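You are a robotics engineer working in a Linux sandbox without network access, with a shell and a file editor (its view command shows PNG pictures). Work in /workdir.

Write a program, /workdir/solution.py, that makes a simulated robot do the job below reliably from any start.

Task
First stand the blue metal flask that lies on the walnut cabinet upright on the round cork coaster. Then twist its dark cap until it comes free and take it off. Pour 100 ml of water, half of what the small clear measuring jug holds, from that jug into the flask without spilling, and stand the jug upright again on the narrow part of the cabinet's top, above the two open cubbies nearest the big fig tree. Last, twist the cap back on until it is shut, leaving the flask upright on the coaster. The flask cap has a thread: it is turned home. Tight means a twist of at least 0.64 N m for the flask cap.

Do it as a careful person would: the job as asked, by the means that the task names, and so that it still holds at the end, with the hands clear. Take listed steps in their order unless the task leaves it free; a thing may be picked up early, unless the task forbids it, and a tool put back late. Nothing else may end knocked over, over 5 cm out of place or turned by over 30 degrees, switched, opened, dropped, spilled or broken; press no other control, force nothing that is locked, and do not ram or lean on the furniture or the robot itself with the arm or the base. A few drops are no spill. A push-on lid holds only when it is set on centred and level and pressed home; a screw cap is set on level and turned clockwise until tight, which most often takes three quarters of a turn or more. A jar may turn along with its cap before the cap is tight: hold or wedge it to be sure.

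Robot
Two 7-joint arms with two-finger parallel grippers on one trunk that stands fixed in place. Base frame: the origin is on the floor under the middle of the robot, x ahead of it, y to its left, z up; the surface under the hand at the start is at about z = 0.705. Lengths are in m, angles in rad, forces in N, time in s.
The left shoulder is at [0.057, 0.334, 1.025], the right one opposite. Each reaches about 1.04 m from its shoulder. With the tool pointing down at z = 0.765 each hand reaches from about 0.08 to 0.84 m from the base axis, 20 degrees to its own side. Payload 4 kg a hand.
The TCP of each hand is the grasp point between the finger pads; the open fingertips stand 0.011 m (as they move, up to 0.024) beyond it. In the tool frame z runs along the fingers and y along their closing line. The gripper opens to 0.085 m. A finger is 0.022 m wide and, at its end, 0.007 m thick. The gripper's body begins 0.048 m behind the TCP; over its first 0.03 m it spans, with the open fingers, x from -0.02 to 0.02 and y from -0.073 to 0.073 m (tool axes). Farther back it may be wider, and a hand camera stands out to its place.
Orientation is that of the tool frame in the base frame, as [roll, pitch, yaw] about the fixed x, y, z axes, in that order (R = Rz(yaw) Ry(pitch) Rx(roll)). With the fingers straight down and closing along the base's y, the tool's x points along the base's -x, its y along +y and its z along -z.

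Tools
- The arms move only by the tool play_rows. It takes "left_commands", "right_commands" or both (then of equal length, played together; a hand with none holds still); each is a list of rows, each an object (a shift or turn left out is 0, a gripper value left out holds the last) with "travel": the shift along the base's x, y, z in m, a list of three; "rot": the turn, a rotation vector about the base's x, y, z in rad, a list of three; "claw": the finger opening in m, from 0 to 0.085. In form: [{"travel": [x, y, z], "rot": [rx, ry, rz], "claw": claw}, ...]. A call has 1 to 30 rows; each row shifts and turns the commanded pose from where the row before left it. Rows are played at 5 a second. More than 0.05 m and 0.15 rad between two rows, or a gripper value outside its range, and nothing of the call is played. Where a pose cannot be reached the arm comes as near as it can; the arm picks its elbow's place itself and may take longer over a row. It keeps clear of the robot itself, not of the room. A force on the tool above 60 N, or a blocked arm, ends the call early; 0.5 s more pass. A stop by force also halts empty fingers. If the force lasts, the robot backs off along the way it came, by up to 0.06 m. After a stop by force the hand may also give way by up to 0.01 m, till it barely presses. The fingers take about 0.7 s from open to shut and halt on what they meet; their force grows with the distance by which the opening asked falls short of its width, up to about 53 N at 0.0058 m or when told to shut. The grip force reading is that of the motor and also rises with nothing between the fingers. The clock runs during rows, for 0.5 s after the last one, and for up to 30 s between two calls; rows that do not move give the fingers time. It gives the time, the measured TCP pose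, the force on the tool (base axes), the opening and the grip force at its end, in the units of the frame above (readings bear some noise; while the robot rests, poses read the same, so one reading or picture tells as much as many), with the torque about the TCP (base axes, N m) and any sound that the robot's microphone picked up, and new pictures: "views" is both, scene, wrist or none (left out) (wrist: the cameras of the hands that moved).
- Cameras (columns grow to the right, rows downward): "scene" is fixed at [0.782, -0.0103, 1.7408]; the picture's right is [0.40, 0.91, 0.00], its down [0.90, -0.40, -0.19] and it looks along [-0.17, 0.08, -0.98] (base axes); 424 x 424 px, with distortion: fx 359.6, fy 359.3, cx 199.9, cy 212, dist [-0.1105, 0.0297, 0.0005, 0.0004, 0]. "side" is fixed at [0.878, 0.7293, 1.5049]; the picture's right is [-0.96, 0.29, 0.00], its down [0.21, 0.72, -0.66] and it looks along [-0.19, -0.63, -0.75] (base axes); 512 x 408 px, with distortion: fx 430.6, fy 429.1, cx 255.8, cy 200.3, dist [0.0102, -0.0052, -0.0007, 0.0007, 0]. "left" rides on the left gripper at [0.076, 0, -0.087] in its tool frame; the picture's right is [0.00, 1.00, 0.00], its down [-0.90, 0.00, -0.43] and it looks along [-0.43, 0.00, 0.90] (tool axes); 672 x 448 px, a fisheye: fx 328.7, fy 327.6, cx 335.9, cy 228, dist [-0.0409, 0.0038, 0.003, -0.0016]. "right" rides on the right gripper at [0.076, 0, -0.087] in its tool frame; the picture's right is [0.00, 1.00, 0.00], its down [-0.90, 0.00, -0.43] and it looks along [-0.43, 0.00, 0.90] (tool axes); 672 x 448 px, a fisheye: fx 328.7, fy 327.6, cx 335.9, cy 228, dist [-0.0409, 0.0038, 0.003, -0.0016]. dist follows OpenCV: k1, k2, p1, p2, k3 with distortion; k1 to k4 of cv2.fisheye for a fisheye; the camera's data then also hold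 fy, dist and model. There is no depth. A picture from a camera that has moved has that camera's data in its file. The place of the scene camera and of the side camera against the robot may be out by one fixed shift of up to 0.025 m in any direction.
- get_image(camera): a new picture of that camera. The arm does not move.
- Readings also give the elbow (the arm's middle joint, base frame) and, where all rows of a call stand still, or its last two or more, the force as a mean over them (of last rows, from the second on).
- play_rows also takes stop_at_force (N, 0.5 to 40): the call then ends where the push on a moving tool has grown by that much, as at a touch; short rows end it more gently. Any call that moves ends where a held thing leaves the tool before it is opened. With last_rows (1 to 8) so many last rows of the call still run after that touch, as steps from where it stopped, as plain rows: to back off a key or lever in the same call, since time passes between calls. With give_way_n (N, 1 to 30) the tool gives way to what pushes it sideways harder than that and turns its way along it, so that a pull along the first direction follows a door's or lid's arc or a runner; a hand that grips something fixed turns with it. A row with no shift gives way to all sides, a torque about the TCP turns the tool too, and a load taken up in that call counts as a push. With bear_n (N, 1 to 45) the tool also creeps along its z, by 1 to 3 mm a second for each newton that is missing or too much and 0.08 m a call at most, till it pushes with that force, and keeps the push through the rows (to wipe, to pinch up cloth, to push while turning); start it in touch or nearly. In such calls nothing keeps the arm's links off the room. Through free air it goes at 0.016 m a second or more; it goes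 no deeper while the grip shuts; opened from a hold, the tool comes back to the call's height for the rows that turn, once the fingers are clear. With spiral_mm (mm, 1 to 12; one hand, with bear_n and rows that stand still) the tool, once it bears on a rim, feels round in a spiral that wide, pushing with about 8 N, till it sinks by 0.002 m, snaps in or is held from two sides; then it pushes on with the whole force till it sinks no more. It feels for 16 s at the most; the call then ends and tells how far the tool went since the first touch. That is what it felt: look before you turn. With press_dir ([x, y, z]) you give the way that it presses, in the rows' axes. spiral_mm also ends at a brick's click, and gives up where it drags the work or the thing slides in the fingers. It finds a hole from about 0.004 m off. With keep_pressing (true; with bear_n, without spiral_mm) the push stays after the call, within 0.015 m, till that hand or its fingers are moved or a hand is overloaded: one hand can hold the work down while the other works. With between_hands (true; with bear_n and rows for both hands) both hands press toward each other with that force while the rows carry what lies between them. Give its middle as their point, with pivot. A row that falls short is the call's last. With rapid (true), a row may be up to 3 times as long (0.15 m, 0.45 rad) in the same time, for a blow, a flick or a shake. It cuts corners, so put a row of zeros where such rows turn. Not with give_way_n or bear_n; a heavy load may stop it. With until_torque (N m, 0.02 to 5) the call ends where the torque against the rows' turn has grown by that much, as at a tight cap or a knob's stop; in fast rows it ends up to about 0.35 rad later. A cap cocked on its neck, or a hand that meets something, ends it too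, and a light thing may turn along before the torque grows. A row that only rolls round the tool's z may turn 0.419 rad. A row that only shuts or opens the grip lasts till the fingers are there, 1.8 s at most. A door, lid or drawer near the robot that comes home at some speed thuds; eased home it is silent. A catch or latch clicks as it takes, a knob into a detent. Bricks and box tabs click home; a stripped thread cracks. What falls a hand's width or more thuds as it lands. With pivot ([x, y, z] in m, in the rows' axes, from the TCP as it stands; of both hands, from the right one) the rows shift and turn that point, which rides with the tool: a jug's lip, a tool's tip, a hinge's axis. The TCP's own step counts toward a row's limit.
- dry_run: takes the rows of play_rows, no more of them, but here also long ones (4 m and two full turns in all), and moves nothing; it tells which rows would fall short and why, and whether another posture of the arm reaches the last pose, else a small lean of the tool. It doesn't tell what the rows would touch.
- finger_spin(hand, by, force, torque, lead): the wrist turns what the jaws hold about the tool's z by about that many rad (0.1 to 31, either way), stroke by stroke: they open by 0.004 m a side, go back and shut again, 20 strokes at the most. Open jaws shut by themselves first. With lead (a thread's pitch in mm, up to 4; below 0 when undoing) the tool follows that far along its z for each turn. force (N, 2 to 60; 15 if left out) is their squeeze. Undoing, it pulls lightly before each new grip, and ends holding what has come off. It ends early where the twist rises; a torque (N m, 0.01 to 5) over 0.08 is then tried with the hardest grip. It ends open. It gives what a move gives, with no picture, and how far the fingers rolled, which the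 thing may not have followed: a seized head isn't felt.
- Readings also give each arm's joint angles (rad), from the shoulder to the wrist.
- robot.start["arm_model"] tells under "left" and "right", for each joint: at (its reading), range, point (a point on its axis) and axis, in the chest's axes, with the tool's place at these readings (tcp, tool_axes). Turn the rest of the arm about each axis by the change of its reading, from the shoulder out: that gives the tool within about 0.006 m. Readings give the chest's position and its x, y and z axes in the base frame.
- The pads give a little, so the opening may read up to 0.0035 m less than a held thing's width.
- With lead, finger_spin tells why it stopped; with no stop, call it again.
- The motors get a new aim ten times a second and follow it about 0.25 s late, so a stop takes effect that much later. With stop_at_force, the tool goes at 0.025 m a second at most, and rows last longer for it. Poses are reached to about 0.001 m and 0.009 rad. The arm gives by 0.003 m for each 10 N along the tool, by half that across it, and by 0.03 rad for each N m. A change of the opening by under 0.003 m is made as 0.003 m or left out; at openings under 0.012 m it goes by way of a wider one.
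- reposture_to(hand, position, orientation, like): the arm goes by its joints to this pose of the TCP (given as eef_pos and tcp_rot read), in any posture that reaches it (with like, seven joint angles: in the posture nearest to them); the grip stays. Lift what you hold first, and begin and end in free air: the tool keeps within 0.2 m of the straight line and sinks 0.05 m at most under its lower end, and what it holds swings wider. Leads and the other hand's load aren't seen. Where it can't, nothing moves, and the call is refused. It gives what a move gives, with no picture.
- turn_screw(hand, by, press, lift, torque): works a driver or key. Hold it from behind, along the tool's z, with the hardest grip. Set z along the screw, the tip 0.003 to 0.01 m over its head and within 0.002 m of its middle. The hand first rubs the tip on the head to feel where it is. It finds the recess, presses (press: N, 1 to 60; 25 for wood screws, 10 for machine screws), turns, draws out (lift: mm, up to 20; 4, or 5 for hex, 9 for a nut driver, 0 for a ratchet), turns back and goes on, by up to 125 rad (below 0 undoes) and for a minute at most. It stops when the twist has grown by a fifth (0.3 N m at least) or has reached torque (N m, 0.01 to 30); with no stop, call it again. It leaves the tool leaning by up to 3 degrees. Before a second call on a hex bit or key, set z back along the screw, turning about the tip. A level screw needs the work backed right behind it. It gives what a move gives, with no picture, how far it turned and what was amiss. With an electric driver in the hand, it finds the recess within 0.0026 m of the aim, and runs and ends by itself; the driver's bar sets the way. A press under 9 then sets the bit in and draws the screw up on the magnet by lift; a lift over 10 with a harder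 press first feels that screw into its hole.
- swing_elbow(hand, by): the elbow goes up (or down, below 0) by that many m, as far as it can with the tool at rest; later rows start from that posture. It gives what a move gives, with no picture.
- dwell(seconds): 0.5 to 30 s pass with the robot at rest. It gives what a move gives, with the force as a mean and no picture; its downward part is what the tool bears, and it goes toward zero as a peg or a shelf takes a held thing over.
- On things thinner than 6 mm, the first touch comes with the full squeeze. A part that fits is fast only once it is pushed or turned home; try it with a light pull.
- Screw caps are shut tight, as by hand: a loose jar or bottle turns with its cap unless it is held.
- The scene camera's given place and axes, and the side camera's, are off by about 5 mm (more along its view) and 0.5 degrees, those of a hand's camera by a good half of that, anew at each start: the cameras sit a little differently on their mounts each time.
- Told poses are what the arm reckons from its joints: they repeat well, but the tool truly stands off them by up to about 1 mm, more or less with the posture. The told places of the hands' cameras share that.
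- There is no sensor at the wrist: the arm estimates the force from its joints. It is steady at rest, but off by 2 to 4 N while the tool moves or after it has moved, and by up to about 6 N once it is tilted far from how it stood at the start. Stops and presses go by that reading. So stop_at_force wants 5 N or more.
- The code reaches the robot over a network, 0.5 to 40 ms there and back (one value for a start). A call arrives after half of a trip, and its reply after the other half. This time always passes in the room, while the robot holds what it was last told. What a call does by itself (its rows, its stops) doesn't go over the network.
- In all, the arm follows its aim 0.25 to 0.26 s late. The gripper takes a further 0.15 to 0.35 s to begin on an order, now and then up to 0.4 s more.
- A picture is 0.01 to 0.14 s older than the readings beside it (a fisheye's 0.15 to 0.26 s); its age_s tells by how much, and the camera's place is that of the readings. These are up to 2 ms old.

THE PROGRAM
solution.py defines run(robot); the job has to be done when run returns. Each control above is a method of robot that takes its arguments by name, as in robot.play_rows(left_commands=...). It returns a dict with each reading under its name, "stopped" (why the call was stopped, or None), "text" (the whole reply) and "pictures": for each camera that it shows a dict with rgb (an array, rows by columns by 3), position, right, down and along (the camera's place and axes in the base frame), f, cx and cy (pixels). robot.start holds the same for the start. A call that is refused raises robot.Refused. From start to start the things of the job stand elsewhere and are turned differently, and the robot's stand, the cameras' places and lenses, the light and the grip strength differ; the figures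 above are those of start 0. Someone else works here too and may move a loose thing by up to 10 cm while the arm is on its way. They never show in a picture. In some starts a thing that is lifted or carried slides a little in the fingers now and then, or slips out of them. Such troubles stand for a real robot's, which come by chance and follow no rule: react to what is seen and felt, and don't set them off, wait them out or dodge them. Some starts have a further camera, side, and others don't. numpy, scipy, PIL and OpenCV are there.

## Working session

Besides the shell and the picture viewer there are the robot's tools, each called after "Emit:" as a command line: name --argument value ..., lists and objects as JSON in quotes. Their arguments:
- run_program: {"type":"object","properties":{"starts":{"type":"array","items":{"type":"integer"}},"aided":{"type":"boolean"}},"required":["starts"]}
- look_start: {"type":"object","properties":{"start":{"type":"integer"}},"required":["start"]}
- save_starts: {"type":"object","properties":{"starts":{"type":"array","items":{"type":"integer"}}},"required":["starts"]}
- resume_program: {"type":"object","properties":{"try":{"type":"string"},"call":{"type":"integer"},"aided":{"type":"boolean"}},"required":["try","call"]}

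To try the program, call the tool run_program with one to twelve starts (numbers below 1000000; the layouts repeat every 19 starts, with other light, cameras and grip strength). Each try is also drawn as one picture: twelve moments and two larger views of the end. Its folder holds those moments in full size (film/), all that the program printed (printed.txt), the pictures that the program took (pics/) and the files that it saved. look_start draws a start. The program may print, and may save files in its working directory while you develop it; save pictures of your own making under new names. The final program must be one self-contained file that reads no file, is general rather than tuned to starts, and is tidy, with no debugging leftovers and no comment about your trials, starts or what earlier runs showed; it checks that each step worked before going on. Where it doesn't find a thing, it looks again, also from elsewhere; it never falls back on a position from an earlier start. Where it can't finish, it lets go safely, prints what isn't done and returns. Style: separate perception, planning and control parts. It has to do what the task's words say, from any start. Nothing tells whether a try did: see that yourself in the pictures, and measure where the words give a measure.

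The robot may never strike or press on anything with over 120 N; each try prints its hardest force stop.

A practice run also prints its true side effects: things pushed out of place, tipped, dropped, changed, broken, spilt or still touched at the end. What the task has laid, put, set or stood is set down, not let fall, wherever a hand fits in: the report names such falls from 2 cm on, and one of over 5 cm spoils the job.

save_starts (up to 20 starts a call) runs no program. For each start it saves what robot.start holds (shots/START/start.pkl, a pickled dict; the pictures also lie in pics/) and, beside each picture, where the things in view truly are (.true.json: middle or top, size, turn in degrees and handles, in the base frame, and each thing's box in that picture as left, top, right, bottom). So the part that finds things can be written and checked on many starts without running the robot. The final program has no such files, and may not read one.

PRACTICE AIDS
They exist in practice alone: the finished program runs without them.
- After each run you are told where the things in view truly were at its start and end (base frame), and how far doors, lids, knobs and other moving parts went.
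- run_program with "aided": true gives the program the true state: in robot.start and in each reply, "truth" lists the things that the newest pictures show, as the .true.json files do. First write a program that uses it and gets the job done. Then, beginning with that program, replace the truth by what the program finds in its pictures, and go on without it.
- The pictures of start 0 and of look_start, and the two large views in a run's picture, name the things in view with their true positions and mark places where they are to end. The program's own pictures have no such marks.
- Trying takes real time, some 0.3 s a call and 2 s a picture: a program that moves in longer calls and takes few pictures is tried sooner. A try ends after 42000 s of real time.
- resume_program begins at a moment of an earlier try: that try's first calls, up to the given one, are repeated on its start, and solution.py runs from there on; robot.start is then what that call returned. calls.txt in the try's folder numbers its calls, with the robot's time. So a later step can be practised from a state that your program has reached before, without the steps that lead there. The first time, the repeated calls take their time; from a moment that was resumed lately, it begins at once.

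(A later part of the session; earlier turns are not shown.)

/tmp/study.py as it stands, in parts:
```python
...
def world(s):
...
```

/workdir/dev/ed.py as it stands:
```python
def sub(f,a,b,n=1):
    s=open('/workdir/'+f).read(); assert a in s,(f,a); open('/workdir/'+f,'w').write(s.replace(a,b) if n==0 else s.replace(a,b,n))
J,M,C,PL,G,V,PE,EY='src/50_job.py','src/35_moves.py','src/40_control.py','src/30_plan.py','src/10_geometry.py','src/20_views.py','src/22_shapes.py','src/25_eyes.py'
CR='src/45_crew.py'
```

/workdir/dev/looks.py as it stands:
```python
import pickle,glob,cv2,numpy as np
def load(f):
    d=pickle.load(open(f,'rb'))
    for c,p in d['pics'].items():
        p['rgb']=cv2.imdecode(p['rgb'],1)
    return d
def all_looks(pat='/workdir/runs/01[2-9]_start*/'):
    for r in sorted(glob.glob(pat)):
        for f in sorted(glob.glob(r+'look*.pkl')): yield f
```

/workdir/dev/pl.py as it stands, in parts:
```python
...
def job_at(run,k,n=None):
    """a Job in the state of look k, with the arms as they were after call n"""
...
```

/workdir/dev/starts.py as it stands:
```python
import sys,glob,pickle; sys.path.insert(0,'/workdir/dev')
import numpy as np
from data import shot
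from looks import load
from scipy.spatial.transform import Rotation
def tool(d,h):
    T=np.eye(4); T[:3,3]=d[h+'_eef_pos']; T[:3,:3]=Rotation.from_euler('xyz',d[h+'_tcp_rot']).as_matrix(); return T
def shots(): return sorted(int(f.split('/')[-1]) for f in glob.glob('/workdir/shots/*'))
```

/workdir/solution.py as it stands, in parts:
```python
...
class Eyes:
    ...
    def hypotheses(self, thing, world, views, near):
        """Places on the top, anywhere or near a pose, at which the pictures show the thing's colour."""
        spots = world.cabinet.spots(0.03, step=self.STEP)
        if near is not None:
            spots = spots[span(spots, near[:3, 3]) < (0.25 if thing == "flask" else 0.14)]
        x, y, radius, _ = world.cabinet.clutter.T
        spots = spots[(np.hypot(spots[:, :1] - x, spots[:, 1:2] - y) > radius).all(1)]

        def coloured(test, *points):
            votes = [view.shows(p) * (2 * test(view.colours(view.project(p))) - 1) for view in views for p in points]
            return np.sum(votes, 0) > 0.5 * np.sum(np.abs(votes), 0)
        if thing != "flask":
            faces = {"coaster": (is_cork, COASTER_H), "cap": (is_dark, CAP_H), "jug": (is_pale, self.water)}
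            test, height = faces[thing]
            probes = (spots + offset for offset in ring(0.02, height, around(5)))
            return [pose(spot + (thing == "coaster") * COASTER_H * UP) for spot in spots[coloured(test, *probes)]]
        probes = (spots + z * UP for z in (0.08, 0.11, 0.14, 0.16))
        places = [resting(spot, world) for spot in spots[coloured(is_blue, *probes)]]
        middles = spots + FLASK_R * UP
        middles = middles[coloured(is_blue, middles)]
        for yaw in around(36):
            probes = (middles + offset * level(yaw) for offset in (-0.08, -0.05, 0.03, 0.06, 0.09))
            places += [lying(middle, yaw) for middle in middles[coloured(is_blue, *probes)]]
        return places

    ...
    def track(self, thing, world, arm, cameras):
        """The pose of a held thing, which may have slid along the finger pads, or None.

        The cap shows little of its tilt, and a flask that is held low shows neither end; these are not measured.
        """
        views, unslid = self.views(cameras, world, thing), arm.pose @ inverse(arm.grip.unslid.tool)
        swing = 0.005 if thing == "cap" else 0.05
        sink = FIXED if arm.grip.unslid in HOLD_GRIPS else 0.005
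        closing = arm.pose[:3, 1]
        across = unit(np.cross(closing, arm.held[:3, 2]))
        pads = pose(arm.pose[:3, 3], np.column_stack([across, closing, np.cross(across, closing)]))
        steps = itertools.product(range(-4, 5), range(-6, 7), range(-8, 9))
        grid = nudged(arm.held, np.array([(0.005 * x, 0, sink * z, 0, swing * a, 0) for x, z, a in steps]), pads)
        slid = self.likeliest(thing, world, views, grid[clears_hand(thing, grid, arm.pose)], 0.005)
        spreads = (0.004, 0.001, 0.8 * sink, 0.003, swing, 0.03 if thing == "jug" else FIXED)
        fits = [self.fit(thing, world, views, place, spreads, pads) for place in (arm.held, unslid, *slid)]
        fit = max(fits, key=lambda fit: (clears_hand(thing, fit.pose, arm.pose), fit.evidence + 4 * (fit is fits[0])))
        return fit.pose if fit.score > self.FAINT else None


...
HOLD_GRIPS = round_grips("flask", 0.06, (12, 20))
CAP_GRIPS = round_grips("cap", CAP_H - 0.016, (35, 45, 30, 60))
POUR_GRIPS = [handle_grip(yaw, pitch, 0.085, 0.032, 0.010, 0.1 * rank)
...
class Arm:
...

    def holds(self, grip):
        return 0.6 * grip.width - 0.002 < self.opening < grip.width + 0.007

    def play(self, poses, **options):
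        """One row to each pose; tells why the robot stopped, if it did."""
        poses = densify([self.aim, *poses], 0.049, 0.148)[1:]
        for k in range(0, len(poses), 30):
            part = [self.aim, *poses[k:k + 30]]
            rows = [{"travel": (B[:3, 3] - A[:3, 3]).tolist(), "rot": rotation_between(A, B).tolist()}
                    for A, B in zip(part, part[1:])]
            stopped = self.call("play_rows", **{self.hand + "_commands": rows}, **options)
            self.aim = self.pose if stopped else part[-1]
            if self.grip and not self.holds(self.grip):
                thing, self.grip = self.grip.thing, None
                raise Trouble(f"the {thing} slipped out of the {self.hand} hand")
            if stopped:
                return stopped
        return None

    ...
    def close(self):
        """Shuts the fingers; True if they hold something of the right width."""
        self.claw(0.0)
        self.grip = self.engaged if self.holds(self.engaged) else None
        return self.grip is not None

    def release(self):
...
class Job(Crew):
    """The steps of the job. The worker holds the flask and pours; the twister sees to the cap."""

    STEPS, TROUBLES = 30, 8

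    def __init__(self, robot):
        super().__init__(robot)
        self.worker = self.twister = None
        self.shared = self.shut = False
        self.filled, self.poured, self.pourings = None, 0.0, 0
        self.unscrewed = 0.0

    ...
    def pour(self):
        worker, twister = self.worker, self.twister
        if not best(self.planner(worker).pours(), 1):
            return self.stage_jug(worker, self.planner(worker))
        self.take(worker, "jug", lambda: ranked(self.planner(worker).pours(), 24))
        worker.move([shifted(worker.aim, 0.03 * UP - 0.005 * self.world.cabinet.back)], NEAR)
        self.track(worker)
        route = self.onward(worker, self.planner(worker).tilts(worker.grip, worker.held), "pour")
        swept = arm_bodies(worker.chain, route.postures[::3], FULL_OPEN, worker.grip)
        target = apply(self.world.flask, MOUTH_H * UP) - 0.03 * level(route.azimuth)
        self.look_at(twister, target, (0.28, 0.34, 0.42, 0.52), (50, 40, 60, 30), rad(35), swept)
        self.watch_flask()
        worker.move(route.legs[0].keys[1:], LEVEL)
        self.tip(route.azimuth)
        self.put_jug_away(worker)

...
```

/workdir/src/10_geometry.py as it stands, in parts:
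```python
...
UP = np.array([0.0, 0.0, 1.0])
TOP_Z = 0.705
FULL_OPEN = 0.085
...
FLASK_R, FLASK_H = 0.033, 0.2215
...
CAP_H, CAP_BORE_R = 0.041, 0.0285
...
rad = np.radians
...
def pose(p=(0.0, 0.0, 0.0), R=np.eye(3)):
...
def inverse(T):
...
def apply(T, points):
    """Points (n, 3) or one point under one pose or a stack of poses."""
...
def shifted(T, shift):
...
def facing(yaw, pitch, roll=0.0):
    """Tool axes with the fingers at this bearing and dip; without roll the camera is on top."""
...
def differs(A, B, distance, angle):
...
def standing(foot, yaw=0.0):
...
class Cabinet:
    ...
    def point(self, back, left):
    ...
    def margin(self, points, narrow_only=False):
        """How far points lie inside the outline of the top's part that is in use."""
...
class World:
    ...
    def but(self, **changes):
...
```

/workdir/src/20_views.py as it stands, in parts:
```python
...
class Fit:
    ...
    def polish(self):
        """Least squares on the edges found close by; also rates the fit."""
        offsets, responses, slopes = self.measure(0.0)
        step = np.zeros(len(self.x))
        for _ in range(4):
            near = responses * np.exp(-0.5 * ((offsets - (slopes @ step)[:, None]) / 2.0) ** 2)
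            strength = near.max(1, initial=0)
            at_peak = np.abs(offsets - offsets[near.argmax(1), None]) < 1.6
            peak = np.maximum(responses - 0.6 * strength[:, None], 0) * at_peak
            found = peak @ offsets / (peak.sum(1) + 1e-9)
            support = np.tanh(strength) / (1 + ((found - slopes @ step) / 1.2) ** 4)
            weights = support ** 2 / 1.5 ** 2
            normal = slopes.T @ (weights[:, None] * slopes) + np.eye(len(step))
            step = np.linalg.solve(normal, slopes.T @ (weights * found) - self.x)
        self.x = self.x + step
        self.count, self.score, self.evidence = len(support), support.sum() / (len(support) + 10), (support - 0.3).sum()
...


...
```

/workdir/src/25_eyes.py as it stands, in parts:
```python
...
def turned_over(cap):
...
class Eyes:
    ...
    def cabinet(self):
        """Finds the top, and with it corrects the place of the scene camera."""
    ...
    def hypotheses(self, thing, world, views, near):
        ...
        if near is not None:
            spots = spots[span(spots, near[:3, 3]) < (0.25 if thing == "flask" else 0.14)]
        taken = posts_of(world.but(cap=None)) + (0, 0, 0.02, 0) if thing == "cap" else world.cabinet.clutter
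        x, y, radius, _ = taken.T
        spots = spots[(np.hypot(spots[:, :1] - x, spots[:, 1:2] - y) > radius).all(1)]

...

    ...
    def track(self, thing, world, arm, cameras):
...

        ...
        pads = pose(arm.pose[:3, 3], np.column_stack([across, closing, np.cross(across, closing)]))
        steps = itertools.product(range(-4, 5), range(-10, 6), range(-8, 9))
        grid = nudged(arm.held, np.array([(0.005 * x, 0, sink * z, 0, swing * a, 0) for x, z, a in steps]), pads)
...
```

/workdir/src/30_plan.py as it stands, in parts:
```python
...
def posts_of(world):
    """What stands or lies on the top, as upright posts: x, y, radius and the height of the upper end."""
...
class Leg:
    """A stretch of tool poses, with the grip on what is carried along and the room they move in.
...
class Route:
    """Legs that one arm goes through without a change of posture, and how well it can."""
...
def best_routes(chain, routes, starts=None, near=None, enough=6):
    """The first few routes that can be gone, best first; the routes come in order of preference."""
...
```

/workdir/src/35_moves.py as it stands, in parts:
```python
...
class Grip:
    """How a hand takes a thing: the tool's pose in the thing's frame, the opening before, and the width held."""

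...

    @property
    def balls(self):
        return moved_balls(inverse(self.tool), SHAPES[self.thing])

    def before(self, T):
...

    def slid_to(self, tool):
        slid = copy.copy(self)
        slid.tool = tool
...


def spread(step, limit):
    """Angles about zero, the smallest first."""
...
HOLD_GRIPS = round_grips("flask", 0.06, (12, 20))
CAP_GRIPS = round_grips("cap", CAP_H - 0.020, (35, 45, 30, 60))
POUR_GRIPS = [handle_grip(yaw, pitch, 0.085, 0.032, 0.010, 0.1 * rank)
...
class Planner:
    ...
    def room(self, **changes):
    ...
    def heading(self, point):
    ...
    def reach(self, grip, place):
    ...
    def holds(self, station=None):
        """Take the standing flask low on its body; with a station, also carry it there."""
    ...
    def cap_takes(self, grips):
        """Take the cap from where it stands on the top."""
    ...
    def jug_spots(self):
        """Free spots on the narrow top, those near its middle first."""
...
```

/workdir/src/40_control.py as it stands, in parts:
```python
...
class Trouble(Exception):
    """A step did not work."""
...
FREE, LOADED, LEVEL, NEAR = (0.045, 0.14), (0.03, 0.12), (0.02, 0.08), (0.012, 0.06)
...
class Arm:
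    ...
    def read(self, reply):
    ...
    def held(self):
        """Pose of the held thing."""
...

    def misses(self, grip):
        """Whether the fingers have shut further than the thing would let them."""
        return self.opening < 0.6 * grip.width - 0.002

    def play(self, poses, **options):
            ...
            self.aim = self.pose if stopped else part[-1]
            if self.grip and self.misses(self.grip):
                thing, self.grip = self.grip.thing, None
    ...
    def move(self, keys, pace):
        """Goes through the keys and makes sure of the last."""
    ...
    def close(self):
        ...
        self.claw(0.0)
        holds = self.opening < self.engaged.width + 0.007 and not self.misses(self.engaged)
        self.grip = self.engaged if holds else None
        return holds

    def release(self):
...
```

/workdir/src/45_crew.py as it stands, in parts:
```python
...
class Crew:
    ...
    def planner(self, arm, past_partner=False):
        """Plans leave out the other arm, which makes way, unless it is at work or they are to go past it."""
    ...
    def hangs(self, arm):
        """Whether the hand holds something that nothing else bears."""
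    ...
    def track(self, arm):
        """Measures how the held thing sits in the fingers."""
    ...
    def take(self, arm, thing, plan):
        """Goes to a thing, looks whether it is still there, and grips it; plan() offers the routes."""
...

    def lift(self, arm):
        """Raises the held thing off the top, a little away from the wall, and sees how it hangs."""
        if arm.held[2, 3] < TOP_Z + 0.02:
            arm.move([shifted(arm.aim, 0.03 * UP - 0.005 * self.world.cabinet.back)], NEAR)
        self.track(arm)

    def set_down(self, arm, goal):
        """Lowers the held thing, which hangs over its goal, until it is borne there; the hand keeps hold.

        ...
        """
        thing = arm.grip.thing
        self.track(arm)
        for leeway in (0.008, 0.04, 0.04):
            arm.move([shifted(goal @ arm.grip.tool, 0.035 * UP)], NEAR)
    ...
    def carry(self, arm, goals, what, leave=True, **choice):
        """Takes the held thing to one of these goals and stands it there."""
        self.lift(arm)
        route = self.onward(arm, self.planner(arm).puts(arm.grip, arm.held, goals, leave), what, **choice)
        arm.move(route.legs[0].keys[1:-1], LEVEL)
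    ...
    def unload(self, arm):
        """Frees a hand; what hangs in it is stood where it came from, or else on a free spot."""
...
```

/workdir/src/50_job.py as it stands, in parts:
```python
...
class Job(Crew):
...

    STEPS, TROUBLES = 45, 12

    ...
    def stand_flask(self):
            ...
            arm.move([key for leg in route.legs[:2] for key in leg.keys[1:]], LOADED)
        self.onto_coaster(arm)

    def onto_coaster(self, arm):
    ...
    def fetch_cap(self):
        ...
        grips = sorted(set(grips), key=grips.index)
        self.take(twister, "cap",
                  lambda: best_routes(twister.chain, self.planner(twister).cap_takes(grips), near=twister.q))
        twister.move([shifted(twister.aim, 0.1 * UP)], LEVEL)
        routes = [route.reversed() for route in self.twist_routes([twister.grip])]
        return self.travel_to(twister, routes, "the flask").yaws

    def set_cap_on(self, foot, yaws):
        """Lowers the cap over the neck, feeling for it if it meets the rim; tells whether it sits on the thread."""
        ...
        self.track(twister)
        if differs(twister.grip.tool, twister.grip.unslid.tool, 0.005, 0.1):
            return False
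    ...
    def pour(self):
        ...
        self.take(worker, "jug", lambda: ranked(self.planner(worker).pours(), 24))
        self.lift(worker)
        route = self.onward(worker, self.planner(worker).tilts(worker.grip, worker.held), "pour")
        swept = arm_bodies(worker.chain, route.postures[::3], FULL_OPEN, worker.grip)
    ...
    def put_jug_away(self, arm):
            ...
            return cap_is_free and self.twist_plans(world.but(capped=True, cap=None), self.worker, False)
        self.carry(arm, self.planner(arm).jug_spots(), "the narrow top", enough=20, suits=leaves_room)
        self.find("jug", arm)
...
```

```bash
cd /workdir && cat dev/mock.py; cat dev/mocks.sh
```

```text
"""kinematic stand-in for the robot, to try the job's logic offline"""
import sys,io,contextlib,time,traceback; sys.path.insert(0,'/workdir/dev')
from data import shot
import glob
for f in sorted(glob.glob('/workdir/src/[0-9]*.py'))+['/workdir/dev/aided.py']: exec(compile(open(f).read(),f,'exec'))
class Eyes:
    def __init__(s,robot,arms): s.robot,s.arms,s.m=robot,arms,robot.r; robot.arms=arms; s.water=0.03
    def cabinet(s): return s.m.cab
    def refine(s,world): pass
    def locate(s,thing,world,camera,anywhere=False): return s.m.C if thing=='coaster' else settled(thing,s.m.P[thing],world)
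    def distance(s,camera,place): return 0.3
    def track(s,thing,world,arm,cameras): return None
    def gauge(s,world,camera): return volume_to(s.water)
    def capped(s,world,cameras): return not differs(s.m.P['cap'],cap_seat(s.m.P['flask']),0.015,9)

class Refused(Exception): pass
import os; FAULT=int(os.environ.get('FAULT',0)); DROP=int(os.environ.get('DROP',0))
class Mock:
    Refused=Refused
    def __init__(s,k,rnd=None):
        d,T,o,u,v=shot(k); s.T=T; s.ch={h:Chain(d,h) for h in HANDS}; s.t=0
        s.q={h:np.array(d[h+'_joint angles']) for h in HANDS}; s.aim={h:s.fk(h) for h in HANDS}; s.op={h:0.085 for h in HANDS}; s.held={h:None for h in HANDS}
        s.P={'flask':true_pose(T,'flask'),'jug':true_pose(T,'jug')}; s.C=true_pose(T,'coaster'); s.screw=0.0; s.cab=Cabinet(standing(o,bearing(u))); s.fault=FAULT; s.n=0; s.rnd=np.random.default_rng(k+1000*FAULT+77*DROP); s.dropped=False
        if rnd is not None:
            cab=Cabinet(standing(o,bearing(u)))
            while True:
                C=cab.point(rnd.uniform(-0.137,0.11),rnd.uniform(-0.3,-0.1)); J=cab.point(rnd.uniform(-0.12,0.12),rnd.uniform(-0.34,-0.18)); y=rnd.uniform(-np.pi,np.pi)
                H=J-0.1*level(y)
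                if np.linalg.norm(C-J)>0.14 and np.linalg.norm(C-H)>0.075 and (H-o)@u<0.18 and (J+0.071*level(y)-o)@u<0.19: break
            s.C=pose(C+COASTER_H*UP); s.P['jug']=standing(J,y)
        s.P['cap']=cap_seat(s.P['flask']); s.start=dict(d,**s.reply()); s.start['pictures']={c:None for c in d['pictures']}
    def fk(s,h): return s.ch[h].forward(s.q[h][None])[0][0]
    def reply(s,stopped=None):
        r=dict(stopped=stopped,time_s=s.t,pictures={})
        for h in HANDS:
            T=s.fk(h); r.update({h+'_eef_pos':T[:3,3].round(4).tolist(),h+'_tcp_rot':Rotation.from_matrix(T[:3,:3]).as_euler('xyz').tolist(),h+'_joint angles':s.q[h].tolist(),h+'_opening':s.op[h],h+'_moment':[0,0,0],
               h+'_force':[0,0,-8 if s.held[h] and s.held[h][0]=='cap' and s.screw<rad(450) and (T@s.held[h][1])[2,3]-s.P['cap'][2,3]>0.004 else 0]})
        F,J=s.P['flask'],s.P['jug']; jc=apply(J,(-0.0145,0,0.0725))
        r['truth']=[dict(name='vacuum flask',centre=apply(F,(0,0,0.1015)).round(4).tolist(),yaw=np.degrees(bearing(F[:3,2]))-90,tilt=np.degrees(lean(F))),dict(name='flask cap',centre=apply(s.P['cap'],(0,0,0.02)).round(4).tolist(),yaw=0,tilt=0),
            dict(name='coaster',centre=s.C[:3,3].tolist(),yaw=0,tilt=0),dict(name='measuring jug',centre=jc.round(4).tolist(),yaw=np.degrees(bearing(-J[:3,0])),tilt=np.degrees(lean(J)),foot_top_z=[J[2,3],0]),s.T['narrow walnut top']]
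        return r
    def carry(s,h):
        if s.held[h]:
            n,G=s.held[h]; new=s.fk(h)@G
            if n=='cap' and (np.linalg.norm(new[:3,3]-cap_seat(s.P['flask'])[:3,3])<0.009 or s.screw<rad(450)):
                d=wrap(bearing(new[:3,0])-bearing(s.P['cap'][:3,0])); s.screw=min(s.screw+d,rad(460))
                if s.screw<rad(450): new=pose(cap_seat(s.P['flask'])[:3,3]+LEAD*s.screw*UP,new[:3,:3])
            if n=='flask' and s.screw<rad(450): s.P['cap']=new@inverse(s.P['flask'])@s.P['cap']
            s.P[n]=new
    def play_rows(s,left_commands=None,right_commands=None,until_torque=None,**kw):
        h='left' if left_commands else 'right'; rows=left_commands or right_commands; assert len(rows)<=30
        for r in rows:
            tr,ro=np.array(r.get('travel',[0,0,0.])),np.array(r.get('rot',[0,0,0.])); assert np.linalg.norm(tr)<=0.05 and np.linalg.norm(ro)<=0.15,r
            s.aim[h]=pose(s.aim[h][:3,3]+tr,turn(*ro)@s.aim[h][:3,:3]); goal=s.aim[h]
            if s.held[h] and s.held[h][0]=='cap' and s.screw<rad(450): goal=shifted(goal,-max((goal@s.held[h][1])[2,3]-s.P['cap'][2,3]-0.002,0)*UP)
            q=s.q[h]; q=q-0.25*np.sign(q)*np.maximum(np.abs(q)-(s.ch[h].high-0.35),0); s.q[h]=s.ch[h].solve(q[None],goal,4)[0][0]; s.t+=0.2; s.carry(h)
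            if until_torque and s.screw<0: s.aim[h]=s.fk(h); s.screw=0.0; return s.reply('torque')
            if s.fault and 'claw' not in r and not until_torque and s.rnd.random()<0.002:
                s.aim[h]=s.fk(h); kind=s.rnd.integers(3); print('FAULT',kind,s.held[h] and s.held[h][0])
                if kind==0: return s.reply('stopped: blocked')
                if kind==1 and s.held[h] and s.held[h][0]!='jug' and (s.held[h][0]=='flask' and s.screw<1 and lies(s.P['flask']) or s.held[h][0]=='cap' and s.screw>rad(449) and span(s.P['cap'][:3,3],s.P['flask'][:3,3])>0.08 and s.cab.margin(s.P['cap'][:3,3])>0.05):
                    n=s.held[h][0]; s.held[h]=None; s.op[h]=0.0; s.P[n]=settled(n,s.P[n],World(s.cab))
                    if n=='flask': s.P['cap']=cap_seat(s.P[n])
                    return s.reply('lost')
            if DROP and not s.dropped and s.held[h] and s.held[h][0]=='cap' and s.screw>rad(449) and 0.06<span(s.P['cap'][:3,3],s.P['flask'][:3,3]) and s.rnd.random()<0.1:
                w=World(s.cab); w.flask,w.jug,w.coaster=s.P['flask'],s.P['jug'],s.C; sp=s.cab.spots(0.04,step=0.01); g=Room(w).clearance((sp+0.02*UP)[:,None],FLASK_R,False)
                sp=sp[(g>0.003)&(span(sp,w.seat)>0.085)&(span(sp,w.seat)<0.25)]; p=sp[s.rnd.integers(len(sp))]; s.P['cap']=pose(p); s.dropped=True
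                print('DROP du dv',np.round([(p-w.seat)@s.cab.back,(p-w.seat)@s.cab.left],2)); s.held[h]=None; s.op[h]=0.0; s.aim[h]=s.fk(h); return s.reply('lost')
            if 'claw' in r:
                s.t+=1; s.op[h]=r['claw']; T=s.fk(h); p=T[:3,3]
                if r['claw']>0: s.held[h]=None; continue
                c,f,j=(apply(inverse(s.P[n]),p) for n in ('cap','flask','jug'))
                n,w=('cap',0.065) if np.hypot(*c[:2])<0.02 and 0<c[2]<0.04 else ('flask',0.065) if np.hypot(*f[:2])<0.02 and 0<f[2]<0.18 else ('jug',0.0072) if abs(np.hypot(*j[:2])-0.057)<0.008 else ('jug',0.01 if abs(T[:3,1]@s.P['jug'][:3,0])>0.7 else 0.021) if abs(j[0]+0.095)<0.012 and abs(j[1])<0.012 else (None,0)
                s.op[h]=w; s.held[h]=n and (n,inverse(T)@s.P[n])
        s.t+=0.5; return s.reply()
    def reposture_to(s,hand,position,orientation,like):
        T=pose(position,Rotation.from_euler('xyz',orientation).as_matrix()); q,miss,_=s.ch[hand].solve(np.array([like]),T,6); assert miss[0]<2e-3
        s.q[hand]=q[0]; s.aim[hand]=T; s.t+=4; s.carry(hand); return s.reply()
    def dwell(s,seconds): s.t+=seconds; return s.reply()
    def get_image(s,camera): return s.reply()
if __name__=='__main__':
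    import signal
    def late(*a): Job.wind_down2,Job.wind_down=Job.wind_down,lambda s:setattr(Job,'wind_down',Job.wind_down2); raise KeyboardInterrupt
    signal.signal(signal.SIGALRM,late)
    for a in sys.argv[1:]:
        if a=='-v': continue
        k=int(a); m=Mock(k%19,np.random.default_rng(k) if k>=19 else None); out=io.StringIO(); t0=time.time()
        signal.alarm(int(os.environ.get('LIMIT',100)))
        with contextlib.redirect_stdout(out):
            try: run(m)
            except KeyboardInterrupt: print('TIMEOUT',traceback.format_exc(-30)[:0])
            except Exception: print(traceback.format_exc())
        L=out.getvalue().splitlines()
        if '-v' in sys.argv: print('\n'.join(l[:170] for l in L))
        J=m.P['jug'][:3,3]-m.cab.origin; print(k,'jug %.2f %.2f'%(J@m.cab.back,J@m.cab.left),'sim %.0f real %.0f repo %d'%(m.t,time.time()-t0,sum(' repo ' in l for l in L)),''.join(l.split()[1][:3]+l.split()[3][0]+' ' for l in L if l.startswith('STEP')),[l for l in L if not l.startswith(('  #','real','  look','STEP','  TEXT'))],flush=True)
#!/bin/bash
# mocks.sh from to
export OMP_NUM_THREADS=1 OPENBLAS_NUM_THREADS=1; cd /workdir
python3 dev/mock.py $(seq $1 2 $2) > /tmp/s1.txt 2>&1 &
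python3 dev/mock.py $(seq $(($1+1)) 2 $2) > /tmp/s2.txt 2>&1; wait
cat /tmp/s1.txt /tmp/s2.txt | sort -n | cut -c1-${3:-330}
```

```bash
cd /workdir && cat > dev/t_tum.py <<'E'
exec(open('/workdir/dev/pl.py').read())
r=job_at('runs/023_start42',156,370); cab=r.world.cabinet
ch=r.arms['left'].chain; print(ch.upper,ch.fore,ch.wrist,ch.shoulder,ch.low,ch.high)
def tumbles(self,p0):
    cap = self.world.cap
    for yaw in self.heading(cap[:3, 3]) + spread(20, 180):
        A, B = (pose(apply(cap, CAP_H / 2 * UP), facing(yaw, rad(pitch))) for pitch in (p0, p0+90))
        grip = Grip("cap", inverse(cap) @ A, FULL_OPEN, 2 * FLASK_R)
        swings = Leg([A, B, A, B, grip.before(B)], self.room(cap=None), FULL_OPEN)
        yield Route([self.reach(grip, cap), swings], grip=grip)
for p0 in (35,28):
  for u in (0.07,0,-0.07,-0.14,-0.25,-0.35,-0.45,-0.55):
    row=''
    for v in np.arange(0.3,-0.8,-0.08):
        p=cab.point(u,v); r.world.cap=turned_over(standing(p))
        row+=' '+(''.join(h[0] if best_routes(a.chain,tumbles(r.planner(a),p0),enough=1) else '.' for h,a in r.arms.items()) if cab.margin(p)>0.03 else '  ')
    print(row,cab.point(u,0.3).round(2))
E
python3 dev/t_tum.py
```

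```text
0.42074437143951715 0.3143703227607446 0.30950002885910344 [0.06   0.33   1.0247] [-3.0543 -2.1991 -3.0543  0.0349 -3.0543 -2.042  -3.0543] [3.0543 2.1991 3.0543 2.5307 3.0543 2.042  3.0543]
 .. .. .. .. .. .. .. .. .. .. .. .. .. .. [0.93 0.42 0.71]
 .. .. .. .. .. .. .. .. .. .. .. .. .. .. [0.86 0.42 0.71]
 .. .. .. .. .. .. .. .. .. .. .. .. .. .. [0.79 0.42 0.71]
 .. .. .. .. .. .. .. .. .. .. .. .. .. .. [0.72 0.42 0.71]
                            .r .r .r .. .. [0.61 0.42 0.71]
                            .r .r .r .r .r [0.51 0.42 0.71]
                            .r .r .r .r .r [0.41 0.42 0.71]
                            .. .. .r .r .r [0.31 0.42 0.71]
 .. .. .. .. .. .. .. .. .. .. .. .. .. .. [0.93 0.42 0.71]
 .. .. .. .. .. .. .. .. .. .. .. .. .. .. [0.86 0.42 0.71]
 .. .. .. .. .. .. .. .. .. .. .. .. .. .. [0.79 0.42 0.71]
 l. l. l. .. .. .. .. .. .. .. .. .. .. .. [0.72 0.42 0.71]
                            .r .r .r .. .. [0.61 0.42 0.71]
                            .r .r .r .r .r [0.51 0.42 0.71]
                            .r .r .r .r .r [0.41 0.42 0.71]
                            .. .. .r .r .r [0.31 0.42 0.71]
```

```bash
cd /workdir && cp src_bak11/*.py src/ && cat > /tmp/e2.py <<'E'
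exec(open('/workdir/dev/ed.py').read())
sub(EY,'''        x, y, radius, _ = world.cabinet.clutter.T
''','''        taken = posts_of(world.but(cap=None)) + (0, 0, 0.02, 0) if thing == "cap" else world.cabinet.clutter
        x, y, radius, _ = taken.T
''')
sub(EY,'range(-4, 5), range(-6, 7), range(-8, 9)','range(-4, 5), range(-10, 6), range(-8, 9)')
sub(M,'CAP_H - 0.016, (35','CAP_H - 0.020, (35')
sub(M,'''    def slid_to(self, tool):
''','''    def has_slid(self, distance):
        return differs(self.tool, self.unslid.tool, distance, 20 * distance)

    def slid_to(self, tool):
''')
sub(C,'''    def holds(self, grip):
        return 0.6 * grip.width - 0.002 < self.opening < grip.width + 0.007
''','''    def misses(self, grip):
        """Whether the fingers have shut further than the thing would let them."""
        return self.opening < 0.6 * grip.width - 0.002
''')
sub(C,'if self.grip and not self.holds(self.grip):','if self.grip and self.misses(self.grip):')
sub(C,'''        self.grip = self.engaged if self.holds(self.engaged) else None
        return self.grip is not None
''','''        holds = self.opening < self.engaged.width + 0.007 and not self.misses(self.engaged)
        self.grip = self.engaged if holds else None
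        return holds
''')
sub(CR,'''    def set_down(self, arm, goal):
''','''    def lift(self, arm):
        """Raises the held thing off the top, a little away from the wall, and sees how it hangs."""
        if arm.held[2, 3] < TOP_Z + 0.02:
            arm.move([shifted(arm.aim, 0.03 * UP - 0.005 * self.world.cabinet.back)], NEAR)
        self.track(arm)

    def set_down(self, arm, goal):
''')
sub(CR,'''        """Takes the held thing to one of these goals and stands it there."""
''','''        """Takes the held thing to one of these goals and stands it there."""
        self.lift(arm)
''')
sub(CR,'''            thing = arm.grip.thing
            self.track(arm)
            spots = sorted''','''            thing = arm.grip.thing
            spots = sorted''')
sub(J,'''        worker.move([shifted(worker.aim, 0.03 * UP - 0.005 * self.world.cabinet.back)], NEAR)
        self.track(worker)
''','''        self.lift(worker)
''')
sub(J,'''        self.track(arm)
        self.carry(arm, self.planner(arm).jug_spots()''','''        self.carry(arm, self.planner(arm).jug_spots()''')
sub(J,'''LOADED)
            self.track(arm)
        self.onto_coaster(arm)''','''LOADED)
        self.onto_coaster(arm)''')
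sub(J,'STEPS, TROUBLES = 30, 8','STEPS, TROUBLES = 45, 12')
sub(J,'''        twister.move([shifted(twister.aim, 0.1 * UP)], LEVEL)
''','''        twister.move([shifted(twister.aim, 0.1 * UP)], LEVEL)
        self.track(twister)
        if twister.grip.has_slid(0.008):
            raise Trouble("the cap has slid in the fingers")
''')
sub(J,'if differs(twister.grip.tool, twister.grip.unslid.tool, 0.005, 0.1):','if twister.grip.has_slid(0.005):')
E
python3 /tmp/e2.py; grep -n "unload" -A16 src/45_crew.py | tail -18
```

```text
204:    def unload(self, arm):
205-        """Frees a hand; what hangs in it is stood where it came from, or else on a free spot."""
206-        if self.hangs(arm) and arm.held[2, 3] < TOP_Z + 0.25:
207-            with contextlib.suppress(Trouble):
208-                arm.move([shifted(arm.aim, 0.04 * UP)], NEAR)
209-        if self.hangs(arm):
210-            thing = arm.grip.thing
211-            spots = sorted(self.planner(arm).free_spots(thing, 0.07), key=lambda spot: span(spot, arm.pose[:3, 3]))
212-            sources = [] if arm.taken_from is None else [arm.taken_from]
213-            self.carry(arm, sources + spots[:30], f"a place for the {thing}")
214-        elif arm.engaged:
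215-            arm.let_go()
```

```bash
cd /workdir && cat > /tmp/e3.py <<'E'
exec(open('/workdir/dev/ed.py').read())
sub(M,'''    def has_slid(self, distance):
        return differs(self.tool, self.unslid.tool, distance, 20 * distance)
''','''    @property
    def has_slid(self):
        return differs(self.tool, self.unslid.tool, 0.005, 0.1)
''')
sub(J,'''        self.take(twister, "cap",
                  lambda: best_routes(twister.chain, self.planner(twister).cap_takes(grips), near=twister.q))
        twister.move([shifted(twister.aim, 0.1 * UP)], LEVEL)
        self.track(twister)
        if twister.grip.has_slid(0.008):
            raise Trouble("the cap has slid in the fingers")
''','''        for _ in range(4):
            self.take(twister, "cap",
                      lambda: best_routes(twister.chain, self.planner(twister).cap_takes(grips), near=twister.q))
            twister.move([shifted(twister.aim, 0.1 * UP)], LEVEL)
            self.track(twister)
            if not twister.grip.has_slid:
                break
            self.unload(twister)
        else:
            raise Trouble("the cap keeps sliding in the fingers")
''')
sub(J,'if twister.grip.has_slid(0.005):','if twister.grip.has_slid:')
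E
python3 /tmp/e3.py; time LIMIT=200 dev/mocks.sh 0 18 200
```

```text
0 jug -0.05 -0.32 sim 148 real 20 repo 8 meaN shaN star oper  ['Trouble: the left hand finds no way to a place for the cap.', 'Trouble: the left hand finds no way to a place for the cap.', 'Trouble: t
1 jug -0.10 0.05 sim 407 real 23 repo 11 meaN shaN star oper pour pour shur Nonr  []
2 jug -0.05 0.05 sim 377 real 30 repo 9 meaN shaN star oper pour shur Nonr  []
3 jug 0.05 0.00 sim 477 real 32 repo 15 meaN shaN star oper pour pour shur Nonr  []
4 jug 0.00 0.00 sim 415 real 28 repo 12 meaN shaN star oper pour shur Nonr  []
5 jug -0.05 0.05 sim 339 real 19 repo 7 meaN shaN star oper pour shur Nonr  []
6 jug 0.00 0.10 sim 491 real 20 repo 8 meaN shaN stal opel poul poul shul Nonl  []
7 jug 0.04 -0.33 sim 136 real 17 repo 4 meaN shaN star oper  ['Trouble: the left hand finds no way to a place for the cap.', 'Trouble: the left hand finds no way to a place for the cap.', 'Trouble: th
8 jug 0.11 -0.30 sim 154 real 20 repo 4 meaN shaN star oper  ['Trouble: the left hand finds no way to a place for the cap.', 'Trouble: the left hand finds no way to a place for the cap.', 'Trouble: th
9 jug -0.05 0.10 sim 475 real 19 repo 13 meaN shaN star oper pour pour shur Nonr  []
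10 jug 0.00 0.05 sim 494 real 16 repo 9 meaN shaN star oper pour pour shur Nonr  []
11 jug -0.10 0.05 sim 361 real 25 repo 13 meaN shaN star oper pour pour shur Nonr  []
12 jug 0.00 0.10 sim 421 real 56 repo 8 meaN shaN stal opel poul shul Nonl  []
13 jug 0.05 -0.20 sim 362 real 27 repo 11 meaN shaN star oper pour pour shur Nonr  []
14 jug 0.02 -0.27 sim 138 real 17 repo 3 meaN shaN star oper  ['Trouble: the left hand finds no way to a place for the cap.', 'Trouble: the left hand finds no way to a place for the cap.', 'Trouble: t
15 jug 0.00 -0.05 sim 372 real 31 repo 12 meaN shaN star oper pour pour shur Nonr  []
16 jug -0.02 -0.30 sim 127 real 17 repo 3 meaN shaN star oper  ['Trouble: the left hand finds no way to a place for the cap.', 'Trouble: the left hand finds no way to a place for the cap.', 'Trouble: 
17 jug -0.10 0.05 sim 361 real 24 repo 13 meaN shaN star oper pour pour shur Nonr  []
18 jug 0.05 -0.20 sim 306 real 25 repo 5 meaN shaN star oper pour shur Nonr  []
real	4m11.268s
user	7m41.951s
sys	0m0.340s
```

```bash
cd /workdir && sed -i 's/CAP_H - 0.020, (35/CAP_H - 0.019, (35/' src/35_moves.py && time LIMIT=200 dev/mocks.sh 0 18 200
```

```text
0 jug 0.05 -0.15 sim 379 real 36 repo 17 meaN shaN star oper pour pour shur Nonr  []
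1 jug -0.10 0.05 sim 435 real 22 repo 11 meaN shaN star oper pour pour shur Nonr  []
2 jug -0.05 0.05 sim 364 real 30 repo 9 meaN shaN star oper pour shur Nonr  []
3 jug 0.05 0.00 sim 477 real 31 repo 15 meaN shaN star oper pour pour shur Nonr  []
4 jug 0.00 0.00 sim 425 real 30 repo 12 meaN shaN star oper pour shur Nonr  []
5 jug -0.05 0.05 sim 339 real 19 repo 7 meaN shaN star oper pour shur Nonr  []
6 jug 0.00 0.10 sim 491 real 20 repo 8 meaN shaN stal opel poul poul shul Nonl  []
7 jug -0.05 -0.00 sim 376 real 32 repo 9 meaN shaN star oper pour pour shur Nonr  []
8 jug 0.05 0.00 sim 437 real 45 repo 17 meaN shaN star oper pour pour shur shar shur Nonr  ['Trouble: the right hand finds no way to the flask.']
9 jug -0.05 0.10 sim 475 real 19 repo 13 meaN shaN star oper pour pour shur Nonr  []
10 jug 0.00 0.05 sim 494 real 16 repo 9 meaN shaN star oper pour pour shur Nonr  []
11 jug -0.10 0.05 sim 361 real 24 repo 13 meaN shaN star oper pour pour shur Nonr  []
12 jug 0.00 0.10 sim 1021 real 179 repo 29 meaN shaN stal opel shal stal poul shul shal stal shul shal stal shul shal stal shul shal stal shul shal stal shul shal stal shul shal stal shul shal stal sh
13 jug 0.05 -0.20 sim 362 real 26 repo 11 meaN shaN star oper pour pour shur Nonr  []
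14 jug 0.05 -0.20 sim 356 real 31 repo 10 meaN shaN star oper pour pour shur Nonr  []
15 jug 0.00 -0.05 sim 372 real 30 repo 12 meaN shaN star oper pour pour shur Nonr  []
16 jug 0.05 -0.15 sim 310 real 30 repo 7 meaN shaN star oper pour shur Nonr  []
17 jug -0.10 0.05 sim 374 real 23 repo 13 meaN shaN star oper pour pour shur Nonr  []
18 jug 0.05 -0.20 sim 316 real 26 repo 5 meaN shaN star oper pour shur Nonr  []
real	7m22.165s
user	11m0.824s
sys	0m0.399s
```

```bash
cd /workdir; diff -r src_bak11 src | head -150; export OMP_NUM_THREADS=1; (LIMIT=120 python3 dev/mock.py -v 12 > /tmp/m12.txt 2>&1 & LIMIT=120 python3 dev/mock.py -v 8 > /tmp/m8.txt 2>&1; wait); grep -v "^  #" /tmp/m12.txt | head -30 | cut -c1-200; grep -n -B8 -A6 Trouble /tmp/m8.txt | cut -c1-200
```

```text
diff -r src_bak11/25_eyes.py src/25_eyes.py
153c153,154
<         x, y, radius, _ = world.cabinet.clutter.T
---
>         taken = posts_of(world.but(cap=None)) + (0, 0, 0.02, 0) if thing == "cap" else world.cabinet.clutter
>         x, y, radius, _ = taken.T
247c248
<         steps = itertools.product(range(-4, 5), range(-6, 7), range(-8, 9))
---
>         steps = itertools.product(range(-4, 5), range(-10, 6), range(-8, 9))
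diff -r src_bak11/35_moves.py src/35_moves.py
18a19,22
>     @property
>     def has_slid(self):
>         return differs(self.tool, self.unslid.tool, 0.005, 0.1)
> 
47c51
< CAP_GRIPS = round_grips("cap", CAP_H - 0.016, (35, 45, 30, 60))
---
> CAP_GRIPS = round_grips("cap", CAP_H - 0.019, (35, 45, 30, 60))
diff -r src_bak11/40_control.py src/40_control.py
71,72c71,73
<     def holds(self, grip):
<         return 0.6 * grip.width - 0.002 < self.opening < grip.width + 0.007
---
>     def misses(self, grip):
>         """Whether the fingers have shut further than the thing would let them."""
>         return self.opening < 0.6 * grip.width - 0.002
83c84
<             if self.grip and not self.holds(self.grip):
---
>             if self.grip and self.misses(self.grip):
152,153c153,155
<         self.grip = self.engaged if self.holds(self.engaged) else None
<         return self.grip is not None
---
>         holds = self.opening < self.engaged.width + 0.007 and not self.misses(self.engaged)
>         self.grip = self.engaged if holds else None
>         return holds
diff -r src_bak11/45_crew.py src/45_crew.py
172a173,178
>     def lift(self, arm):
>         """Raises the held thing off the top, a little away from the wall, and sees how it hangs."""
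>         if arm.held[2, 3] < TOP_Z + 0.02:
>             arm.move([shifted(arm.aim, 0.03 * UP - 0.005 * self.world.cabinet.back)], NEAR)
>         self.track(arm)
> 
190a197
>         self.lift(arm)
204d210
<             self.track(arm)
diff -r src_bak11/50_job.py src/50_job.py
13c13
<     STEPS, TROUBLES = 30, 8
---
>     STEPS, TROUBLES = 45, 12
180d179
<             self.track(arm)
299,301c298,307
<         self.take(twister, "cap",
<                   lambda: best_routes(twister.chain, self.planner(twister).cap_takes(grips), near=twister.q))
<         twister.move([shifted(twister.aim, 0.1 * UP)], LEVEL)
---
>         for _ in range(4):
>             self.take(twister, "cap",
>                       lambda: best_routes(twister.chain, self.planner(twister).cap_takes(grips), near=twister.q))
>             twister.move([shifted(twister.aim, 0.1 * UP)], LEVEL)
>             self.track(twister)
>             if not twister.grip.has_slid:
>                 break
>             self.unload(twister)
>         else:
>             raise Trouble("the cap keeps sliding in the fingers")
315c321
<         if differs(twister.grip.tool, twister.grip.unslid.tool, 0.005, 0.1):
---
>         if twister.grip.has_slid:
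383,384c389
<         worker.move([shifted(worker.aim, 0.03 * UP - 0.005 * self.world.cabinet.back)], NEAR)
<         self.track(worker)
---
>         self.lift(worker)
431d435
<         self.track(arm)
STEP measure_fill worker None t3
STEP share_out worker None t27
STEP stand_flask worker left t27
STEP open_flask worker left t61
Trouble: the right hand did not get where it should.
STEP share_out worker left t248
STEP stand_flask worker left t248
STEP pour worker left t289
STEP shut_flask worker left t356
Trouble: the right hand finds no way to the cap.
STEP share_out worker left t407
STEP stand_flask worker left t407
STEP shut_flask worker left t439
Trouble: the right hand finds no way to the cap.
STEP share_out worker left t479
STEP stand_flask worker left t479
STEP shut_flask worker left t511
Trouble: the right hand finds no way to the cap.
STEP share_out worker left t551
STEP stand_flask worker left t551
STEP shut_flask worker left t583
Trouble: the right hand finds no way to the cap.
STEP share_out worker left t623
STEP stand_flask worker left t623
TIMEOUT 
12 jug 0.00 0.10 sim 623 real 120 repo 19 meaN shaN stal opel shal stal poul shul shal stal shul shal stal shul shal stal shul shal stal  ['Trouble: the right hand did not get where it should.', 'Trou
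111-  #105 t273.5 play r n14 [0.8563, 0.0733, 0.7901] o0.0100 F[0, 0, 0] M[0, 0, 0] q[1.08, 1.65, 1.3, 0.99, -0.89, 0.1, -0.65] | lag[0, 0, 0] HELD jug d[-2, 0, 1] dt0 dy0 | 
112-  #106 t275.2 play r n1 [0.8563, 0.0733, 0.7901] o0.0320 F[0, 0, 0] M[0, 0, 0] q[1.08, 1.65, 1.3, 0.99, -0.89, 0.1, -0.65] | lag[0, 0, 0] jug[0.8603, 0.154, 0.7735] y-89 
113-  #107 t277.7 play r n10 [0.7624, 0.0702, 0.8242] o0.0320 F[0, 0, 0] M[0, 0, 0] q[1.27, 1.44, 1.08, 1.39, -0.8, -0.12, -0.55] | lag[0, 0, 0]
114-  #108 t282.6 play l n22 [0.7314, 0.247, 0.8467] o0.0850 F[0, 0, 0] M[0, 0, 0] q[-0.69, 1.33, -1.4, 1.63, 1.67, 0.74, 2.62] | lag[0, 0, 0]
115-  #109 t289.1 play l n30 [0.7264, 0.2602, 0.9012] o0.0850 F[0, 0, 0] M[0, 0, 0] q[-0.67, 1.02, -1.12, 1.56, 0.97, 0.49, -0.28] | lag[0, 0, 0]
116-  #110 t293.8 play l n21 [0.747, 0.2682, 0.8467] o0.0850 F[0, 0, 0] M[0, 0, 0] q[-0.48, 0.96, -0.63, 1.48, -0.13, 0.34, -2.1] | lag[0, 0, 0]
117-STEP shut_flask worker right t294
118-  #111 t295.7 play l n7 [0.6808, 0.1648, 1.0212] o0.0850 F[0, 0, 0] M[0, 0, 0] q[-0.05, 0.8, -0.49, 0.84, 0.1, 1.41, -2.12] | lag[0, 0, 0]
119:Trouble: the right hand finds no way to the flask.
120-  #112 t297.2 play r n5 [0.7624, 0.0702, 0.9642] o0.0320 F[0, 0, 0] M[0, 0, 0] q[1.29, 1.19, 1.14, 1.42, -0.69, 0.02, -0.45] | lag[0, 0, 0]
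121-  #113 t301.2 repo r n0 [0.7525, -0.1193, 1.0142] o0.0320 F[0, 0, 0] M[0, 0, 0] q[0.76, 0.81, 0.91, 1.09, -0.65, 0.99, -1.14] |
122-  #114 t305.2 repo r n0 [0.5472, -0.2892, 1.2412] o0.0320 F[0, 0, 0] M[0, 0, 0] q[0.23, 0.43, 0.69, 0.77, -0.61, 1.96, -1.83] |
123-  #115 t307.1 play r n7 [0.6468, -0.2809, 1.0212] o0.0320 F[0, 0, 0] M[0, 0, 0] q[0.25, 0.66, 0.63, 1.14, -0.66, 1.43, -1.63] | lag[0, 0, 0]
124-  #116 t311.0 play l n17 [0.7527, 0.1523, 0.9529] o0.0850 F[0, 0, 0] M[0, 0, 0] q[0.42, 0.68, -0.02, 1.59, 1.42, 0.46, -1.79] | lag[0, 0, 0]
125-  #117 t315.5 play r n20 [0.6409, -0.1034, 0.9589] o0.0320 F[0, 0, 0] M[0, 0, 0] q[0.16, 0.49, -0.29, 2.0, -0.51, -0.24, 0.57] | lag[0, 0, 0]
--
170-  #160 t421.1 play l n1 [0.742, -0.064, 0.9125] o0.0850 F[0, 0, 0] M[0, 0, 0] q[0.67, 0.99, -0.18, 1.0, 1.05, 0.9, -1.5] | lag[0, 0, 0] cap[0.742, -0.064, 0.9095] y0 t0
171-  #161 t423.8 play l n11 [0.742, -0.064, 0.9135] o0.0850 F[0, 0, 0] M[0, 0, 0] q[-0.08, 1.35, -1.41, 0.89, 0.85, 0.92, 0.66] | lag[0, 0, 0]
172-  #162 t426.3 play l n10 [0.7237, 0.0043, 0.9842] o0.0850 F[0, 0, 0] M[0, 0, 0] q[-0.24, 1.24, -1.47, 1.0, 0.79, 1.01, 0.66] | lag[0, 0, 0]
173-  #163 t428.2 play l n7 [0.6687, 0.2101, 0.9789] o0.0850 F[0, 0, 0] M[0, 0, 0] q[-0.83, 1.56, -1.74, 1.39, 0.68, 0.93, 1.0] | lag[0, 0, 0]
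174-  #164 t429.9 play r n1 [0.742, -0.064, 0.771] o0.0850 F[0, 0, 0] M[0, 0, 0] q[0.08, 1.34, -0.41, 1.77, 0.1, -1.26, 0.4] | lag[0, 0, 0] flask[0.742, -0.064, 0.8105] y-63 
175-  #165 t432.4 play r n10 [0.6509, -0.0995, 0.7918] o0.0850 F[0, 0, 0] M[0, 0, 0] q[0.05, 1.31, -0.4, 2.11, 0.12, -1.55, 0.42] | lag[0, 0, 0]
176-STEP None worker right t432
177-  #166 t437.3 play r n22 [0.6468, -0.2809, 1.0212] o0.0850 F[0, 0, 0] M[0, 0, 0] q[0.09, 0.62, 0.3, 1.13, -0.46, 1.36, -1.75] | lag[0, 0, 0]
178:8 jug 0.05 0.00 sim 437 real 44 repo 17 meaN shaN star oper pour pour shur shar shur Nonr  ['Trouble: the right hand finds no way to the flask.']
```

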